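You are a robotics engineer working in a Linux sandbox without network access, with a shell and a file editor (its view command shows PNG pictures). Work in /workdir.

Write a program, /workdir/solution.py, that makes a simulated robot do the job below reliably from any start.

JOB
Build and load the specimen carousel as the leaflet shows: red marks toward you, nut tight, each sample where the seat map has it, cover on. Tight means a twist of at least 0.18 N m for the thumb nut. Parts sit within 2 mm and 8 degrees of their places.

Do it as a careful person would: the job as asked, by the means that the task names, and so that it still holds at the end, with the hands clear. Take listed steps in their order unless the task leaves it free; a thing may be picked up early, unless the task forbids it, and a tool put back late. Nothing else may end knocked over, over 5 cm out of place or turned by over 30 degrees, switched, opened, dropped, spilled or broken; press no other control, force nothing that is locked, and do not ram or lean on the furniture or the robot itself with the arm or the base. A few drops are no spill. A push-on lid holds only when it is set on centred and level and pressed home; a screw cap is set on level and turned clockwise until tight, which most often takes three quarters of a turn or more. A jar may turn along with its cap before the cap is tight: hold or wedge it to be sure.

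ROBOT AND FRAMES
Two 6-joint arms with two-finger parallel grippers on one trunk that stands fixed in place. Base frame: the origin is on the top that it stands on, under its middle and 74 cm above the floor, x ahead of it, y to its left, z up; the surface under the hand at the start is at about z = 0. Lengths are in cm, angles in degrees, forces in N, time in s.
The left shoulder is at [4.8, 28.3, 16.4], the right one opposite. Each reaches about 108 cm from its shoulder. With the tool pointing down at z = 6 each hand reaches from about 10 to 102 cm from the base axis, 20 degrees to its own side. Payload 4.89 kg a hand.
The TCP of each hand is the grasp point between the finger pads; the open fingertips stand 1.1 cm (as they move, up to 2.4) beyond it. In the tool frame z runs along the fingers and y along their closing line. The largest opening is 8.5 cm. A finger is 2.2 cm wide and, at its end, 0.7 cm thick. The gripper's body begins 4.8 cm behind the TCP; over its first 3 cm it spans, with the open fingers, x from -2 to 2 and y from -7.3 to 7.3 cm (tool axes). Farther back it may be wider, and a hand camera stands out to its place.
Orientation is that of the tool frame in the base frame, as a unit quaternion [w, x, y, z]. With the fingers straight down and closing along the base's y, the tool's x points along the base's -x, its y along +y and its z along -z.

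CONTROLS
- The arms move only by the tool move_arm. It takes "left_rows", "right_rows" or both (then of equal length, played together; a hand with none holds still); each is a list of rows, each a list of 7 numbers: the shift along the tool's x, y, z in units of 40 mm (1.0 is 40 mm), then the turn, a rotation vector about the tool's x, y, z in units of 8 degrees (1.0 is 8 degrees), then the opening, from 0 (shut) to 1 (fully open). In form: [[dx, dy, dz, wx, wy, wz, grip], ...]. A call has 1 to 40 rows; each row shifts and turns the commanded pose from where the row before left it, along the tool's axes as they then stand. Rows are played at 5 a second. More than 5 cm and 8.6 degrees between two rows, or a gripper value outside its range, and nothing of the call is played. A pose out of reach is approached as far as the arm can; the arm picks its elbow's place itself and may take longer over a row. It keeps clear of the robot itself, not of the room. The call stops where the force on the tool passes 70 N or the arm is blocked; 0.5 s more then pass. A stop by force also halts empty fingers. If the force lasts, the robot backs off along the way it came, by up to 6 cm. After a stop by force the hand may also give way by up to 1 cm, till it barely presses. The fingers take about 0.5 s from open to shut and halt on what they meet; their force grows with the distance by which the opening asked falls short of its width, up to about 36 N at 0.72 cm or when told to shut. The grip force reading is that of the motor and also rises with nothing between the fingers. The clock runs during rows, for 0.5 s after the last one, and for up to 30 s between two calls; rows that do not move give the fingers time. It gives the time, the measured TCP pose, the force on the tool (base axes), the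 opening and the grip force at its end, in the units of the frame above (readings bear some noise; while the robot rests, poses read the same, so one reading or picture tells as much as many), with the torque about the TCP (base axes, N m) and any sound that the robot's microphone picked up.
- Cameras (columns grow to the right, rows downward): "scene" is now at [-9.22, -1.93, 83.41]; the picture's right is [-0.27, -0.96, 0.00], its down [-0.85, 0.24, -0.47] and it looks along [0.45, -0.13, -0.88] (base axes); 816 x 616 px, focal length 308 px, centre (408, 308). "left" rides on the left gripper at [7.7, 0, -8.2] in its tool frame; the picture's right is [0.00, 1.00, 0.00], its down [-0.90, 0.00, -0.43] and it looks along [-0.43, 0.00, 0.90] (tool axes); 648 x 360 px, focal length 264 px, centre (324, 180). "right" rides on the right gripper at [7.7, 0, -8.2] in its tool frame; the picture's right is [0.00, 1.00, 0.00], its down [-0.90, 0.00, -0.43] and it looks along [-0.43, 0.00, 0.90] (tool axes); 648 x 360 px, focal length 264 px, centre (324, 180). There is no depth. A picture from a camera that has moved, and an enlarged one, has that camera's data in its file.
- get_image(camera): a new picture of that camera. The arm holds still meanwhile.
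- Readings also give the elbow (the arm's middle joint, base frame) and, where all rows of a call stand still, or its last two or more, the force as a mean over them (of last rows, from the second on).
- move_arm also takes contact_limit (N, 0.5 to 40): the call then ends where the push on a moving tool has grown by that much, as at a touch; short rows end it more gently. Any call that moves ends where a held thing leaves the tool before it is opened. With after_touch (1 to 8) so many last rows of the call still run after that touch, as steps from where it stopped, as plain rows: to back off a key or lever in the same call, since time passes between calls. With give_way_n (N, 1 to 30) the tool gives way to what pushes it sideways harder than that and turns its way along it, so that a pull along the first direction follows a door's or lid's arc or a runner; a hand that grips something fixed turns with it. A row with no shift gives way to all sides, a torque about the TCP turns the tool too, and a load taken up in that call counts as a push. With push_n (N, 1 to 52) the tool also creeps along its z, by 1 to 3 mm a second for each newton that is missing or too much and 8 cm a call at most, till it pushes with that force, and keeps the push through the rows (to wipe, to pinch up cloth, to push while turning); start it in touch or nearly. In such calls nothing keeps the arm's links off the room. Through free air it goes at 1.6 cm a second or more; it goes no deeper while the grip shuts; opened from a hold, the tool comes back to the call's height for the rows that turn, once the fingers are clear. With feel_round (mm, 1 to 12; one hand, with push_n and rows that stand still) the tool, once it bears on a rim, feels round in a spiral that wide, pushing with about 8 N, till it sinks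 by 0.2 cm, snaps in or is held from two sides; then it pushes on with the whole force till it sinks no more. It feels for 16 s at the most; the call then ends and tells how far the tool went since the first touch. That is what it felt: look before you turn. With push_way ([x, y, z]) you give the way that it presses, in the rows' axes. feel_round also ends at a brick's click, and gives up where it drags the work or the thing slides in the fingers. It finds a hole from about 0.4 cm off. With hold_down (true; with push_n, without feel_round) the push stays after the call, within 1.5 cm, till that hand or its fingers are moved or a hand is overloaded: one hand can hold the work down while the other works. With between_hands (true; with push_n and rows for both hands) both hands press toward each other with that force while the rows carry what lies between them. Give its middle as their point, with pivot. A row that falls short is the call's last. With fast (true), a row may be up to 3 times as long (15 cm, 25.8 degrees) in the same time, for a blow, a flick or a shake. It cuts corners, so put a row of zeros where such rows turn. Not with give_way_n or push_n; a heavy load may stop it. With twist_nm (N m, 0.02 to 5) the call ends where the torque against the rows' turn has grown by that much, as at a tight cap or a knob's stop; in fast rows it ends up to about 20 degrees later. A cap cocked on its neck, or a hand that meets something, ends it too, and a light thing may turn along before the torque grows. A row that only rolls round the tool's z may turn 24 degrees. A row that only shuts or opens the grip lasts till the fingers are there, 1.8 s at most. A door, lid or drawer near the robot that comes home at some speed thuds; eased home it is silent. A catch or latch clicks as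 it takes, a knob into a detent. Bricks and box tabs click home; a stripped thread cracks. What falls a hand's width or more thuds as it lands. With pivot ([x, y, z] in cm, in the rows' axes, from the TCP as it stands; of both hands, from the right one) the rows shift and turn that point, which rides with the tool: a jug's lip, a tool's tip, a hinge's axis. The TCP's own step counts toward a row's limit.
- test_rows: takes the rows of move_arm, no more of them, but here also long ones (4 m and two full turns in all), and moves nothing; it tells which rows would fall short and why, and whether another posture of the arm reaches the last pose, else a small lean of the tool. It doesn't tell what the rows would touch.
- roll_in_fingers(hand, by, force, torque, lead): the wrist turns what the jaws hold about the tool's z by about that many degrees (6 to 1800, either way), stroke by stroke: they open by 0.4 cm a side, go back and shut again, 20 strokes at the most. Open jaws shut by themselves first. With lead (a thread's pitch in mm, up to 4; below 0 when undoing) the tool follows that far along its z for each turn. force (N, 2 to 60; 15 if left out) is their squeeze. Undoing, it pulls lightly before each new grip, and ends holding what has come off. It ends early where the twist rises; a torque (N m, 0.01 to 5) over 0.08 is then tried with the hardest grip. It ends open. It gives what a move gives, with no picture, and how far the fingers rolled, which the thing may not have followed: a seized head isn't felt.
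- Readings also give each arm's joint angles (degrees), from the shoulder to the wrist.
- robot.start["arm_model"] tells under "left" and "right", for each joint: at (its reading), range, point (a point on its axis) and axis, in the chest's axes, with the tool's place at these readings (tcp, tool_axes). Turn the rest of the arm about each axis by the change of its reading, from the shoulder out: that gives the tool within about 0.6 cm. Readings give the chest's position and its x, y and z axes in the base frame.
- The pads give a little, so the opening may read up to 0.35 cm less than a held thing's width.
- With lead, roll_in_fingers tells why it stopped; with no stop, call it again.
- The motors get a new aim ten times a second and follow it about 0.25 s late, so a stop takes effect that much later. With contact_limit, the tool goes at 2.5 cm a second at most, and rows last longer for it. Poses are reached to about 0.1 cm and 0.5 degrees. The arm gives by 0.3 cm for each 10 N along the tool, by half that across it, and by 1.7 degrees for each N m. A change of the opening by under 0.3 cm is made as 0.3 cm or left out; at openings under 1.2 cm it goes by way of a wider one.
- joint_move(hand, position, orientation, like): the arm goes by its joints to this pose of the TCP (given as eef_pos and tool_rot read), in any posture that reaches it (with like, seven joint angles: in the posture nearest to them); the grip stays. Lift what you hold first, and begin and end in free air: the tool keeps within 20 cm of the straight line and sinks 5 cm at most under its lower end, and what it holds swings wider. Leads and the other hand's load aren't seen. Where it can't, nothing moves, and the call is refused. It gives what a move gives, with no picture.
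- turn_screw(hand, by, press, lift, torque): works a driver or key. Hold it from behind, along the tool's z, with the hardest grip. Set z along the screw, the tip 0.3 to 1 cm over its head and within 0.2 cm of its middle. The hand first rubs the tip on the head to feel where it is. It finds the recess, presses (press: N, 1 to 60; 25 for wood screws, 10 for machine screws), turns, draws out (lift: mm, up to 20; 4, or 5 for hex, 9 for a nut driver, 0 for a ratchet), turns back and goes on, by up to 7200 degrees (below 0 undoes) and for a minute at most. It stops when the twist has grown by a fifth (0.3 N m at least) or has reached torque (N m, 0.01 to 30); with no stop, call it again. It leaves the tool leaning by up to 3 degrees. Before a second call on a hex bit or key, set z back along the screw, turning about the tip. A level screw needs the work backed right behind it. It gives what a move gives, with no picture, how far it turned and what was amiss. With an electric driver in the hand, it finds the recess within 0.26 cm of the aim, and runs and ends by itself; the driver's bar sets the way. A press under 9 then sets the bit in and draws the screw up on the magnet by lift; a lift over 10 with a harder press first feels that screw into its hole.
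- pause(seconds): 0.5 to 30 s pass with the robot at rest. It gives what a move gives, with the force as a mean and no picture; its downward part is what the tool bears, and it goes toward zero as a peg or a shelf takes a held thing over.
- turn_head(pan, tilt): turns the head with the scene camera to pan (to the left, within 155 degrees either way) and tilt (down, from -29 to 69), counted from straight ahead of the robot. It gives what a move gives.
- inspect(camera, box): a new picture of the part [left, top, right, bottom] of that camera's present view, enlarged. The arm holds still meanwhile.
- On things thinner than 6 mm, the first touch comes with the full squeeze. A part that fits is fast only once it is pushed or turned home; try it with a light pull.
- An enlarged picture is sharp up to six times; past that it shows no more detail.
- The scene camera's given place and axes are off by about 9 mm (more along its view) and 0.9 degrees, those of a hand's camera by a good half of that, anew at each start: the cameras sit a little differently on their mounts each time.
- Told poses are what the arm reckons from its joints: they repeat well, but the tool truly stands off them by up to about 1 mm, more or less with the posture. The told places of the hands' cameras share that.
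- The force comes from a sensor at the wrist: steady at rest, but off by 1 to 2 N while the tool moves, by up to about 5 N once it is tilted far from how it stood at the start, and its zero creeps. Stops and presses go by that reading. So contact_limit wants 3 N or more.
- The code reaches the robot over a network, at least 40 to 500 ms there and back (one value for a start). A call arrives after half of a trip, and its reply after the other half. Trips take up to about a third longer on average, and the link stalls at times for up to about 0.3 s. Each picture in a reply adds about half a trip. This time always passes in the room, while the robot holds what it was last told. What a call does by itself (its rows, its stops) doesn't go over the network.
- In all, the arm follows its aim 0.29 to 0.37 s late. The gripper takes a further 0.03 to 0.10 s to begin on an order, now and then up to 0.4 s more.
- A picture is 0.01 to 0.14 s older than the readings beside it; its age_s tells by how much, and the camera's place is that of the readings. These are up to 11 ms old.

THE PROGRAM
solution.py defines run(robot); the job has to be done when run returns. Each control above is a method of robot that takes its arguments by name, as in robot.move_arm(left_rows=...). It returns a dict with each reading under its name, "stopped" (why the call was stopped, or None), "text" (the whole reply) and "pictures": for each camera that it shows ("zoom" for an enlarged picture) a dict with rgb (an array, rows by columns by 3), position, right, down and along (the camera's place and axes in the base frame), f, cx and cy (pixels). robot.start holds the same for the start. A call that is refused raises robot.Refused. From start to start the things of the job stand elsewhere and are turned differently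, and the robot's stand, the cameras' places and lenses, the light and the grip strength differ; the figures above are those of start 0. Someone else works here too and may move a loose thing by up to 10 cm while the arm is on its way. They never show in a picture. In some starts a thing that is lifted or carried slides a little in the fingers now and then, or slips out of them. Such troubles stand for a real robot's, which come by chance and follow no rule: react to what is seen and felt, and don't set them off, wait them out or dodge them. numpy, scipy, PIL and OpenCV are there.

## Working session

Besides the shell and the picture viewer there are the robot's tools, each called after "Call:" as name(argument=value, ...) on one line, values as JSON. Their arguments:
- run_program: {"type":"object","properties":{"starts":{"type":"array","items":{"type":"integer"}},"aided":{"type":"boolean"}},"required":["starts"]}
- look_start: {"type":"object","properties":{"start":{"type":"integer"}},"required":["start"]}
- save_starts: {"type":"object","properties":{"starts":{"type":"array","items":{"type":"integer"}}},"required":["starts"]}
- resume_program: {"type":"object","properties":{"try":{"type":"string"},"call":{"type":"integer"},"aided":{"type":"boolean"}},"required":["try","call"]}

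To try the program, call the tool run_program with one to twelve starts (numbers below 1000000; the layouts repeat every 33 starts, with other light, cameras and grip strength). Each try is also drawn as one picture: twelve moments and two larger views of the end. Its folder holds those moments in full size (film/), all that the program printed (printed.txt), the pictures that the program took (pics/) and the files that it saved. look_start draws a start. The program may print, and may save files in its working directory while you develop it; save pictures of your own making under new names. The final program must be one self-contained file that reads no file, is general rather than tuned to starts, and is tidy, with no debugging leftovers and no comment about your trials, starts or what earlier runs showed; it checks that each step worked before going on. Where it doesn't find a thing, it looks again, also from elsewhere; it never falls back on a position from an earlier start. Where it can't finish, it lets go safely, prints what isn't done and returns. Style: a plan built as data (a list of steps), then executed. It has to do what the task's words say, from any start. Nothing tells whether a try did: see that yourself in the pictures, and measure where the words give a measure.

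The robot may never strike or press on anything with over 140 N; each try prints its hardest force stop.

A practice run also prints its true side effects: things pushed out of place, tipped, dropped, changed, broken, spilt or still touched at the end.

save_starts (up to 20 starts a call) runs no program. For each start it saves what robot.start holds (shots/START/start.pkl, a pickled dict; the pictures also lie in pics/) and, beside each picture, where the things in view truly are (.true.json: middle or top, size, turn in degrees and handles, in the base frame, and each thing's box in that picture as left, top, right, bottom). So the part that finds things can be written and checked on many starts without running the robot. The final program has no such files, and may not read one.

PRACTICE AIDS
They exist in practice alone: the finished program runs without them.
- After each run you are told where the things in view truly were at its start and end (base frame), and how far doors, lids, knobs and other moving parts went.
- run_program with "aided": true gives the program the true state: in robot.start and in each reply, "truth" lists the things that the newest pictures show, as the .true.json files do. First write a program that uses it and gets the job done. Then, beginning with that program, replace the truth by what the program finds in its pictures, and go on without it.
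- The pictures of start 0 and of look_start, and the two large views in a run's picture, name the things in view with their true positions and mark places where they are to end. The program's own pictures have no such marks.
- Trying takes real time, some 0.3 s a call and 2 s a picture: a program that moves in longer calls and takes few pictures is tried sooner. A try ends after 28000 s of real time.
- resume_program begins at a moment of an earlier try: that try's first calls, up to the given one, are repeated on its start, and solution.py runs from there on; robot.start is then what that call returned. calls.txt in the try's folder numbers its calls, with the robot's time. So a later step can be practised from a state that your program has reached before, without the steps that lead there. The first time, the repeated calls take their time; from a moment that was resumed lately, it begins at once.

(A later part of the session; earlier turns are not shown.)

Call:
run_program(starts=[0,2,3,5,7,8,12,15,17,18,19], aided=true)

```text
start 0: the program ran to its end; ended at 50 s after 65 calls; force stops 0; side effects: none; picture: runs/022_start0/film.png
truly, at the start (base frame, cm): stage shuttle middle [30.9, -24.0, 2.8], turned 84.0 degrees; height sleeve middle [23.5, -14.8, 0.6], turned -154.0 degrees; stub turret middle [27.2, -39.8, 1.0], turned -11.0 degrees; beam current cup middle [18.6, 30.8, 1.0], turned 172.0 degrees; garnet sample middle [9.1, 8.6, 1.0], turned 59.0 degrees; alumina sample middle [16.6, -4.1, 1.0], turned 29.0 degrees; malachite sample middle [9.1, 24.8, 1.0], turned 47.0 degrees; sulphur sample middle [15.6, 18.6, 1.0], turned 151.0 degrees; graphite sample middle [44.1, -13.4, 1.0], turned -17.0 degrees; rhodonite sample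 middle [42.5, -8.8, 1.0], turned -91.0 degrees; azurite sample middle [33.9, -5.8, 1.0], turned -110.0 degrees; carnelian sample middle [37.0, 29.2, 1.0], turned -49.0 degrees; fluorite sample middle [40.9, 0.0, 1.0], turned 97.0 degrees; dust cover middle [39.6, 15.2, 2.7], turned -87.0 degrees; thumb nut middle [41.1, -18.0, 0.6], turned 47.0 degrees; seat map middle [57.4, 24.4, 12.8], turned -93.0 degrees
truly, at the end (base frame, cm): stage shuttle middle [30.9, -24.0, 2.8], turned 84.0 degrees; height sleeve middle [23.5, -14.8, 0.6], turned -154.0 degrees; stub turret middle [27.2, -39.8, 1.0], turned -11.0 degrees; beam current cup middle [18.6, 30.8, 1.0], turned 172.0 degrees; garnet sample middle [9.1, 8.6, 1.0], turned 59.0 degrees; alumina sample middle [16.6, -4.1, 1.0], turned 29.0 degrees; malachite sample middle [9.1, 24.8, 1.0], turned 47.0 degrees; sulphur sample middle [15.6, 18.6, 1.0], turned 151.0 degrees; graphite sample middle [44.1, -13.4, 1.0], turned -17.0 degrees; rhodonite sample middle [42.5, -8.8, 1.0], turned -91.0 degrees; azurite sample middle [33.9, -5.8, 1.0], turned -110.0 degrees; carnelian sample middle [37.0, 29.2, 1.0], turned -49.0 degrees; fluorite sample middle [40.9, 0.0, 1.0], turned 97.0 degrees; dust cover middle [39.6, 15.2, 2.7], turned -87.0 degrees; thumb nut middle [41.1, -18.0, 0.6], turned 47.0 degrees; stub storage block middle [26.5, 17.0, 0.8], turned -90.0 degrees

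start 2: the program ran to its end; ended at 62 s after 73 calls; force stops 0; side effects: none; picture: runs/022_start2/film.png
truly, at the start (base frame, cm): stage shuttle middle [39.5, -17.1, 2.8], turned -118.0 degrees; height sleeve middle [8.5, -9.3, 0.6], turned -149.0 degrees; stub turret middle [30.4, -37.2, 1.0], turned -5.0 degrees; beam current cup middle [8.5, 2.9, 1.0], turned -163.0 degrees; garnet sample middle [31.2, -13.5, 1.0], turned 118.0 degrees; alumina sample middle [40.2, 24.4, 1.0], turned 57.0 degrees; malachite sample middle [1.6, 16.8, 1.0], turned -21.0 degrees; sulphur sample middle [38.0, -6.1, 1.0], turned 121.0 degrees; graphite sample middle [36.6, -27.6, 1.0], turned -92.0 degrees; rhodonite sample middle [29.3, -23.7, 1.0], turned 72.0 degrees; azurite sample middle [16.9, 6.0, 1.0], turned 99.0 degrees; carnelian sample middle [16.0, -9.8, 1.0], turned 42.0 degrees; fluorite sample middle [23.6, -5.2, 2.0], turned -66.0 degrees; dust cover middle [40.1, 8.5, 2.7], turned -90.0 degrees; thumb nut middle [11.8, -4.5, 0.6], turned -117.0 degrees; seat map middle [58.5, 17.7, 12.8], turned -89.0 degrees
truly, at the end (base frame, cm): stage shuttle middle [39.5, -17.1, 2.8], turned -118.0 degrees; height sleeve middle [8.5, -9.3, 0.6], turned -149.0 degrees; stub turret middle [30.4, -37.2, 1.0], turned -5.0 degrees; beam current cup middle [8.5, 2.9, 1.0], turned -163.0 degrees; garnet sample middle [31.2, -13.5, 1.0], turned 118.0 degrees; alumina sample middle [40.2, 24.4, 1.0], turned 57.0 degrees; malachite sample middle [1.6, 16.8, 1.0], turned -21.0 degrees; sulphur sample middle [38.0, -6.1, 1.0], turned 121.0 degrees; graphite sample middle [36.6, -27.6, 1.0], turned -92.0 degrees; rhodonite sample middle [29.3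, -23.7, 1.0], turned 72.0 degrees; azurite sample middle [16.9, 6.0, 1.0], turned 99.0 degrees; carnelian sample middle [16.0, -9.8, 1.0], turned 42.0 degrees; fluorite sample middle [23.6, -5.2, 2.0], turned -66.0 degrees; dust cover middle [40.1, 8.5, 2.7], turned -90.0 degrees; thumb nut middle [11.8, -4.5, 0.6], turned -117.0 degrees; stub storage block middle [26.5, 12.0, 0.8], turned -90.0 degrees

start 3: the program ran to its end; ended at 88 s after 64 calls; force stops 0; side effects: none; picture: runs/022_start3/film.png
truly, at the start (base frame, cm): stage shuttle middle [60.4, 29.8, 2.8], turned 164.0 degrees; height sleeve middle [93.4, 12.6, 0.6], turned -56.0 degrees; stub turret middle [81.7, 36.2, 1.0], turned -12.0 degrees; beam current cup middle [69.4, 16.8, 1.0], turned 132.0 degrees; garnet sample middle [63.9, -22.4, 1.0], turned -125.0 degrees; alumina sample middle [76.0, 13.8, 1.0], turned 31.0 degrees; malachite sample middle [88.2, -6.7, 1.0], turned -120.0 degrees; sulphur sample middle [55.0, -25.4, 1.0], turned -138.0 degrees; graphite sample middle [86.7, -1.6, 1.0], turned 46.0 degrees; rhodonite sample middle [93.9, -6.9, 1.0], turned -71.0 degrees; azurite sample middle [82.1, 2.5, 1.0], turned -145.0 degrees; carnelian sample middle [63.7, -1.2, 1.0], turned 120.0 degrees; fluorite sample middle [75.1, -37.3, 1.0], turned 86.0 degrees; dust cover middle [60.0, -12.5, 2.7], turned 90.0 degrees; thumb nut middle [61.8, 16.9, 0.6], turned -25.0 degrees; leaflet middle [45.1, 16.5, 13.3], turned 92.0 degrees
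truly, at the end (base frame, cm): stage shuttle middle [60.4, 29.8, 2.8], turned 164.0 degrees; height sleeve middle [93.4, 12.6, 0.6], turned -56.0 degrees; stub turret middle [81.7, 36.2, 1.0], turned -12.0 degrees; beam current cup middle [69.4, 16.8, 1.0], turned 132.0 degrees; garnet sample middle [63.9, -22.4, 1.0], turned -125.0 degrees; alumina sample middle [76.0, 13.8, 1.0], turned 31.0 degrees; malachite sample middle [88.2, -6.7, 1.0], turned -120.0 degrees; sulphur sample middle [55.0, -25.4, 1.0], turned -138.0 degrees; graphite sample middle [86.7, -1.6, 1.0], turned 46.0 degrees; rhodonite sample middle [93.9, -6.9, 1.0], turned -71.0 degrees; azurite sample middle [82.1, 2.5, 1.0], turned -145.0 degrees; carnelian sample middle [63.7, -1.2, 1.0], turned 120.0 degrees; fluorite sample middle [75.1, -37.3, 1.0], turned 86.0 degrees; dust cover middle [60.0, -12.5, 2.7], turned 90.0 degrees; thumb nut middle [61.8, 16.9, 0.6], turned -25.0 degrees; stub storage block middle [73.5, -17.0, 0.8], turned 90.0 degrees

start 5: the program ran to its end; ended at 50 s after 66 calls; force stops 0; side effects: none; picture: runs/022_start5/film.png
truly, at the start (base frame, cm): stage shuttle middle [17.5, -18.5, 2.8], turned -95.0 degrees; height sleeve middle [15.6, -8.2, 0.6], turned 101.0 degrees; stub turret middle [23.6, -34.9, 1.0], turned -113.0 degrees; beam current cup middle [40.5, 29.8, 1.0], turned 67.0 degrees; garnet sample middle [14.8, 21.6, 1.0], turned -28.0 degrees; alumina sample middle [8.3, 12.6, 1.0], turned -20.0 degrees; malachite sample middle [35.2, 17.8, 1.0], turned 31.0 degrees; sulphur sample middle [13.0, -2.1, 1.0], turned 163.0 degrees; graphite sample middle [39.1, -23.3, 1.0], turned 145.0 degrees; rhodonite sample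 middle [40.4, 24.3, 1.0], turned 50.0 degrees; azurite sample middle [32.0, -18.3, 1.0], turned 150.0 degrees; carnelian sample middle [43.3, 19.1, 1.0], turned -15.0 degrees; fluorite sample middle [38.9, -4.1, 1.0], turned 138.0 degrees; dust cover middle [39.5, 7.9, 2.7], turned -88.0 degrees; thumb nut middle [37.6, -18.2, 0.6], turned -23.0 degrees; leaflet middle [57.4, -19.5, 13.3], turned -90.0 degrees
truly, at the end (base frame, cm): stage shuttle middle [17.5, -18.5, 2.8], turned -95.0 degrees; height sleeve middle [15.6, -8.2, 0.6], turned 101.0 degrees; stub turret middle [23.6, -34.9, 1.0], turned -113.0 degrees; garnet sample middle [14.8, 21.6, 1.0], turned -28.0 degrees; alumina sample middle [8.3, 12.6, 1.0], turned -20.0 degrees; malachite sample middle [35.2, 17.8, 1.0], turned 31.0 degrees; sulphur sample middle [13.0, -2.1, 1.0], turned 163.0 degrees; graphite sample middle [39.1, -23.3, 1.0], turned 145.0 degrees; azurite sample middle [32.0, -18.3, 1.0], turned 150.0 degrees; carnelian sample middle [43.3, 19.1, 1.0], turned -15.0 degrees; fluorite sample middle [38.9, -4.1, 1.0], turned 138.0 degrees; dust cover middle [39.5, 7.9, 2.7], turned -88.0 degrees; thumb nut middle [37.6, -18.2, 0.6], turned -23.0 degrees; stub storage block middle [26.5, 12.0, 0.8], turned -90.0 degrees; leaflet middle [57.4, -19.5, 13.3], turned -90.0 degrees; seat map middle [56.4, 20.4, 12.8], turned -91.0 degrees

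start 7: the program ran to its end; ended at 67 s after 78 calls; force stops 0; side effects: none; picture: runs/022_start7/film.png
truly, at the start (base frame, cm): stage shuttle middle [17.6, -1.4, 2.8], turned -91.0 degrees; height sleeve middle [36.4, -23.6, 0.6], turned -42.0 degrees; stub turret middle [20.7, -20.8, 1.0], turned -113.0 degrees; beam current cup middle [36.3, -8.1, 1.0], turned 22.0 degrees; garnet sample middle [38.6, 1.3, 1.0], turned 93.0 degrees; alumina sample middle [15.6, 6.2, 1.0], turned 147.0 degrees; sulphur sample middle [28.3, -8.8, 2.0], turned -161.0 degrees; graphite sample middle [38.8, -13.0, 1.0], turned -54.0 degrees; rhodonite sample middle [34.4, 29.2, 0.9], turned 65.0 degrees; azurite sample middle [13.5, 12.9, 1.0], turned -98.0 degrees; carnelian sample middle [32.7, 32.1, 1.0], turned 5.0 degrees; fluorite sample middle [15.3, 25.9, 1.0], turned -143.0 degrees; dust cover middle [41.2, 19.3, 2.7], turned 95.0 degrees; thumb nut middle [40.8, -4.6, 0.6], turned 21.0 degrees; seat map middle [58.0, 21.3, 12.8], turned -93.0 degrees; leaflet middle [56.0, -15.0, 13.3], turned -91.0 degrees
truly, at the end (base frame, cm): stage shuttle middle [17.6, -1.4, 2.8], turned -91.0 degrees; height sleeve middle [36.4, -23.6, 0.6], turned -42.0 degrees; stub turret middle [20.7, -20.8, 1.0], turned -113.0 degrees; beam current cup middle [36.3, -8.1, 1.0], turned 22.0 degrees; garnet sample middle [38.6, 1.3, 1.0], turned 93.0 degrees; alumina sample middle [15.6, 6.2, 1.0], turned 147.0 degrees; malachite sample middle [22.4, 33.4, 1.0], turned -29.0 degrees; sulphur sample middle [28.3, -8.8, 2.0], turned -161.0 degrees; graphite sample middle [38.8, -13.0, 1.0], turned -54.0 degrees; rhodonite sample middle [34.4, 29.2,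 0.9], turned 65.0 degrees; azurite sample middle [13.5, 12.9, 1.0], turned -98.0 degrees; carnelian sample middle [32.7, 32.1, 1.0], turned 5.0 degrees; fluorite sample middle [15.3, 25.9, 1.0], turned -143.0 degrees; dust cover middle [41.2, 19.3, 2.7], turned 95.0 degrees; stub storage block middle [27.8, 17.4, 0.8], turned -89.0 degrees; seat map middle [58.0, 21.3, 12.8], turned -93.0 degrees

start 8: the program ran to its end; ended at 60 s after 72 calls; force stops 0; side effects: none; picture: runs/022_start8/film.png
truly, at the start (base frame, cm): stage shuttle middle [9.5, -9.1, 2.8], turned -54.0 degrees; height sleeve middle [38.4, -19.9, 0.6], turned 12.0 degrees; stub turret middle [32.8, -39.3, 1.0], turned 40.0 degrees; beam current cup middle [38.8, 16.2, 1.0], turned -156.0 degrees; garnet sample middle [9.8, 12.2, 1.0], turned 119.0 degrees; alumina sample middle [22.9, -9.2, 2.0], turned 148.0 degrees; malachite sample middle [32.0, 30.9, 1.0], turned 176.0 degrees; sulphur sample middle [43.4, 18.1, 1.0], turned -26.0 degrees; graphite sample middle [8.4, 1.3, 1.0], turned 122.0 degrees; rhodonite sample middle [16.7, 22.5, 1.0], turned 115.0 degrees; azurite sample middle [34.3, 24.5, 1.0], turned -6.0 degrees; fluorite sample middle [38.8, -8.8, 1.0], turned -144.0 degrees; dust cover middle [39.8, 6.0, 2.7], turned 0.0 degrees; thumb nut middle [27.6, -17.3, 0.6], turned 79.0 degrees; leaflet middle [57.7, -13.9, 13.3], turned -90.0 degrees; seat map middle [57.0, 27.7, 12.8], turned -98.0 degrees
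truly, at the end (base frame, cm): stage shuttle middle [9.5, -9.1, 2.8], turned -54.0 degrees; height sleeve middle [38.4, -19.9, 0.6], turned 12.0 degrees; stub turret middle [32.8, -39.3, 1.0], turned 40.0 degrees; beam current cup middle [38.8, 16.2, 1.0], turned -156.0 degrees; garnet sample middle [9.8, 12.2, 1.0], turned 119.0 degrees; alumina sample middle [22.9, -9.2, 2.0], turned 148.0 degrees; malachite sample middle [32.0, 30.9, 1.0], turned 176.0 degrees; sulphur sample middle [43.4, 18.1, 1.0], turned -26.0 degrees; graphite sample middle [8.4, 1.3, 1.0], turned 122.0 degrees; rhodonite sample middle [16.7, 22.5, 1.0], turned 115.0 degrees; azurite sample middle [34.3, 24.5, 1.0], turned -6.0 degrees; dust cover middle [39.8, 6.0, 2.7], turned 0.0 degrees; thumb nut middle [27.6, -17.3, 0.6], turned 79.0 degrees; stub storage block middle [26.5, 17.0, 0.8], turned -90.0 degrees; leaflet middle [57.7, -13.9, 13.3], turned -90.0 degrees

start 12: the program ran to its end; ended at 93 s after 70 calls; force stops 0; side effects: none; picture: runs/022_start12/film.png
truly, at the start (base frame, cm): stage shuttle middle [23.3, -26.0, 2.8], turned 22.0 degrees; height sleeve middle [17.5, -15.8, 0.6], turned -61.0 degrees; stub turret middle [32.8, -44.6, 1.0], turned -30.0 degrees; beam current cup middle [39.4, -3.4, 1.0], turned -172.0 degrees; garnet sample middle [25.2, -4.6, 2.0], turned 15.0 degrees; alumina sample middle [39.9, -19.3, 1.0], turned -96.0 degrees; malachite sample middle [16.4, -8.3, 1.0], turned -108.0 degrees; sulphur sample middle [41.1, 18.8, 1.0], turned 19.0 degrees; graphite sample middle [17.0, 1.4, 1.0], turned -18.0 degrees; rhodonite sample middle [32.5, -19.1, 1.0], turned 15.0 degrees; azurite sample middle [44.4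, -22.3, 1.0], turned 112.0 degrees; carnelian sample middle [32.4, 31.6, 1.0], turned 47.0 degrees; fluorite sample middle [36.1, 22.5, 1.0], turned 142.0 degrees; dust cover middle [40.0, 7.5, 2.7], turned -90.0 degrees; thumb nut middle [36.2, -9.3, 0.6], turned 19.0 degrees; seat map middle [55.9, 21.0, 12.8], turned -90.0 degrees
truly, at the end (base frame, cm): stage shuttle middle [23.3, -26.0, 2.8], turned 22.0 degrees; height sleeve middle [17.5, -15.8, 0.6], turned -61.0 degrees; stub turret middle [32.8, -44.6, 1.0], turned -30.0 degrees; beam current cup middle [39.4, -3.4, 1.0], turned -172.0 degrees; garnet sample middle [25.2, -4.6, 2.0], turned 15.0 degrees; alumina sample middle [39.9, -19.3, 1.0], turned -96.0 degrees; malachite sample middle [16.4, -8.3, 1.0], turned -108.0 degrees; sulphur sample middle [41.1, 18.8, 1.0], turned 19.0 degrees; graphite sample middle [17.0, 1.4, 1.0], turned -18.0 degrees; rhodonite sample middle [32.5, -19.1, 1.0], turned 15.0 degrees; azurite sample middle [44.4, -22.3, 1.0], turned 112.0 degrees; carnelian sample middle [32.4, 31.6, 1.0], turned 47.0 degrees; fluorite sample middle [36.1, 22.5, 1.0], turned 142.0 degrees; dust cover middle [40.0, 7.5, 2.7], turned -90.0 degrees; thumb nut middle [36.2, -9.3, 0.6], turned 19.0 degrees; stub storage block middle [26.5, 12.0, 0.8], turned -90.0 degrees

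start 15: the program ran to its end; ended at 63 s after 62 calls; force stops 0; side effects: none; picture: runs/022_start15/film.png
truly, at the start (base frame, cm): stage shuttle middle [32.1, -8.3, 2.8], turned 40.0 degrees; height sleeve middle [21.1, -10.3, 0.6], turned -105.0 degrees; stub turret middle [16.8, -24.5, 1.0], turned -95.0 degrees; beam current cup middle [44.1, 9.9, 1.0], turned 134.0 degrees; garnet sample middle [37.2, 37.4, 1.0], turned -118.0 degrees; alumina sample middle [14.3, 3.1, 1.0], turned -23.0 degrees; malachite sample middle [13.7, 7.3, 1.0], turned -107.0 degrees; sulphur sample middle [38.3, 32.4, 1.0], turned -22.0 degrees; graphite sample middle [17.5, -14.9, 1.0], turned -19.0 degrees; rhodonite sample middle [16.7, 18.1, 1.0], turned 35.0 degrees; azurite sample middle [34.6, 2.0, 1.0], turned -32.0 degrees; carnelian sample middle [35.1, 9.5, 1.0], turned -132.0 degrees; fluorite sample middle [23.4, -4.8, 1.0], turned -111.0 degrees; dust cover middle [40.0, 22.5, 2.7], turned -90.0 degrees; thumb nut middle [30.4, -15.2, 0.6], turned 29.0 degrees; seat map middle [57.7, 34.5, 12.8], turned -90.0 degrees
truly, at the end (base frame, cm): stage shuttle middle [32.1, -8.3, 2.8], turned 40.0 degrees; height sleeve middle [21.1, -10.3, 0.6], turned -105.0 degrees; stub turret middle [16.8, -24.5, 1.0], turned -95.0 degrees; beam current cup middle [44.1, 9.9, 1.0], turned 134.0 degrees; garnet sample middle [37.2, 37.4, 1.0], turned -118.0 degrees; alumina sample middle [14.3, 3.1, 1.0], turned -23.0 degrees; malachite sample middle [13.7, 7.3, 1.0], turned -107.0 degrees; sulphur sample middle [38.3, 32.4, 1.0], turned -22.0 degrees; graphite sample middle [17.5, -14.9, 1.0], turned -19.0 degrees; rhodonite sample middle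 [16.7, 18.1, 1.0], turned 35.0 degrees; azurite sample middle [34.6, 2.0, 1.0], turned -32.0 degrees; carnelian sample middle [35.1, 9.5, 1.0], turned -132.0 degrees; fluorite sample middle [23.4, -4.8, 1.0], turned -111.0 degrees; dust cover middle [40.0, 22.5, 2.7], turned -90.0 degrees; thumb nut middle [30.4, -15.2, 0.6], turned 29.0 degrees; stub storage block middle [26.5, 27.0, 0.8], turned -90.0 degrees

start 17: the program ran to its end; ended at 62 s after 72 calls; force stops 0; side effects: none; picture: runs/022_start17/film.png
truly, at the start (base frame, cm): stage shuttle middle [38.4, -21.9, 2.8], turned -57.0 degrees; height sleeve middle [41.3, -11.6, 0.6], turned -99.0 degrees; beam current cup middle [26.1, 4.6, 2.0], turned 71.0 degrees; alumina sample middle [36.1, 5.3, 1.0], turned 175.0 degrees; sulphur sample middle [33.8, 35.8, 1.0], turned 63.0 degrees; graphite sample middle [28.7, -21.9, 1.0], turned 104.0 degrees; rhodonite sample middle [19.1, 0.0, 1.0], turned 99.0 degrees; azurite sample middle [27.4, -8.9, 1.0], turned -176.0 degrees; carnelian sample middle [33.3, 0.0, 1.0], turned 123.0 degrees; fluorite sample middle [40.5, 8.0, 1.0], turned -130.0 degrees; dust cover middle [39.5, 21.2, 2.7], turned -173.0 degrees; thumb nut middle [27.5, -15.2, 0.6], turned -177.0 degrees; seat map middle [56.8, 26.4, 12.8], turned -87.0 degrees; leaflet middle [57.5, -9.3, 13.3], turned -91.0 degrees; stub storage block middle [26.5, 22.0, 0.8], turned -90.0 degrees; leaflet middle [78.6, 0.5, 13.3], turned 90.0 degrees
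truly, at the end (base frame, cm): height sleeve middle [41.3, -11.6, 0.6], turned -99.0 degrees; stub turret middle [15.6, -23.2, 1.0], turned -12.0 degrees; beam current cup middle [26.1, 4.6, 2.0], turned 71.0 degrees; garnet sample middle [10.5, 16.3, 1.0], turned 87.0 degrees; alumina sample middle [36.1, 5.3, 1.0], turned 175.0 degrees; sulphur sample middle [33.8, 35.8, 1.0], turned 63.0 degrees; graphite sample middle [28.7, -21.9, 1.0], turned 104.0 degrees; rhodonite sample middle [19.1, 0.0, 1.0], turned 99.0 degrees; azurite sample middle [27.4, -8.9, 1.0], turned -176.0 degrees; carnelian sample middle [33.3, 0.0, 1.0], turned 123.0 degrees; fluorite sample middle [40.5, 8.0, 1.0], turned -130.0 degrees; dust cover middle [39.5, 21.2, 2.7], turned -173.0 degrees; thumb nut middle [27.5, -15.2, 0.6], turned -177.0 degrees; stub storage block middle [26.5, 22.0, 0.8], turned -90.0 degrees; leaflet middle [57.5, -9.3, 13.3], turned -91.0 degrees; seat map middle [56.8, 26.4, 12.8], turned -87.0 degrees

start 18: the program ran to its end; ended at 68 s after 72 calls; force stops 0; side effects: none; picture: runs/022_start18/film.png
truly, at the start (base frame, cm): stage shuttle middle [39.5, 5.8, 2.8], turned -105.0 degrees; height sleeve middle [15.6, -22.6, 0.6], turned 122.0 degrees; stub turret middle [31.0, -26.2, 1.0], turned -72.0 degrees; beam current cup middle [39.9, -2.1, 1.0], turned -121.0 degrees; garnet sample middle [34.8, -1.1, 1.0], turned 146.0 degrees; alumina sample middle [9.7, 8.2, 1.0], turned -20.0 degrees; malachite sample middle [52.8, 2.8, 1.0], turned 172.0 degrees; sulphur sample middle [10.8, 20.9, 1.0], turned 29.0 degrees; graphite sample middle [15.2, 6.7, 1.0], turned 132.0 degrees; rhodonite sample middle [15.1,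 -7.5, 1.0], turned -24.0 degrees; azurite sample middle [13.0, -15.1, 1.0], turned -102.0 degrees; carnelian sample middle [19.6, 16.2, 0.9], turned -70.0 degrees; fluorite sample middle [15.3, 16.0, 1.0], turned 153.0 degrees; dust cover middle [39.4, 24.3, 2.7], turned 179.0 degrees; thumb nut middle [35.1, -12.0, 0.6], turned -106.0 degrees; seat map middle [58.1, 20.1, 12.8], turned -87.0 degrees
truly, at the end (base frame, cm): stage shuttle middle [39.5, 5.8, 2.8], turned -105.0 degrees; height sleeve middle [15.6, -22.6, 0.6], turned 122.0 degrees; stub turret middle [31.0, -26.2, 1.0], turned -72.0 degrees; beam current cup middle [39.9, -2.1, 1.0], turned -121.0 degrees; garnet sample middle [34.8, -1.1, 1.0], turned 146.0 degrees; alumina sample middle [9.7, 8.2, 1.0], turned -20.0 degrees; malachite sample middle [52.8, 2.8, 1.0], turned 172.0 degrees; sulphur sample middle [10.8, 20.9, 1.0], turned 29.0 degrees; graphite sample middle [15.2, 6.7, 1.0], turned 132.0 degrees; rhodonite sample middle [15.1, -7.5, 1.0], turned -24.0 degrees; azurite sample middle [13.0, -15.1, 1.0], turned -102.0 degrees; carnelian sample middle [19.6, 16.2, 0.9], turned -70.0 degrees; fluorite sample middle [15.3, 16.0, 1.0], turned 153.0 degrees; dust cover middle [39.4, 24.3, 2.7], turned 179.0 degrees; thumb nut middle [35.1, -12.0, 0.6], turned -106.0 degrees; stub storage block middle [26.5, 12.0, 0.8], turned -90.0 degrees

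start 19: the program ran to its end; ended at 53 s after 66 calls; force stops 0; side effects: none; picture: runs/022_start19/film.png
truly, at the start (base frame, cm): stage shuttle middle [12.2, -12.6, 2.8], turned -151.0 degrees; height sleeve middle [15.5, -0.7, 0.6], turned 107.0 degrees; stub turret middle [24.2, -30.7, 1.0], turned 67.0 degrees; garnet sample middle [29.2, -16.9, 1.0], turned 165.0 degrees; alumina sample middle [35.6, -14.5, 1.0], turned -39.0 degrees; sulphur sample middle [32.1, 0.3, 1.0], turned -10.0 degrees; graphite sample middle [40.5, -8.3, 1.0], turned 156.0 degrees; rhodonite sample middle [18.3, 16.9, 1.0], turned -70.0 degrees; azurite sample middle [15.9, 9.5, 1.0], turned 14.0 degrees; carnelian sample middle [36.6, -3.3, 1.0], turned 169.0 degrees; fluorite sample middle [50.5, 6.8, 1.0], turned -20.0 degrees; dust cover middle [40.2, 19.9, 2.7], turned 0.0 degrees; thumb nut middle [38.0, -34.0, 0.6], turned -4.0 degrees; leaflet middle [55.4, -22.3, 13.3], turned -92.0 degrees; leaflet middle [78.6, -4.5, 13.3], turned 90.0 degrees; seat map middle [57.6, 22.5, 12.8], turned -83.0 degrees
truly, at the end (base frame, cm): stage shuttle middle [12.2, -12.6, 2.8], turned -151.0 degrees; height sleeve middle [15.5, -0.7, 0.6], turned 107.0 degrees; stub turret middle [24.2, -30.7, 1.0], turned 67.0 degrees; beam current cup middle [19.5, 32.2, 1.0], turned 104.0 degrees; garnet sample middle [29.2, -16.9, 1.0], turned 165.0 degrees; alumina sample middle [35.6, -14.5, 1.0], turned -39.0 degrees; sulphur sample middle [32.1, 0.3, 1.0], turned -10.0 degrees; graphite sample middle [40.5, -8.3, 1.0], turned 156.0 degrees; rhodonite sample middle [18.3, 16.9, 1.0], turned -70.0 degrees; azurite sample middle [15.9, 9.5, 1.0], turned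 14.0 degrees; carnelian sample middle [36.6, -3.3, 1.0], turned 169.0 degrees; fluorite sample middle [50.5, 6.8, 1.0], turned -20.0 degrees; dust cover middle [40.2, 19.9, 2.7], turned 0.0 degrees; thumb nut middle [38.0, -34.0, 0.6], turned -4.0 degrees; stub storage block middle [26.5, 17.0, 0.8], turned -90.0 degrees; leaflet middle [55.4, -22.3, 13.3], turned -92.0 degrees
```

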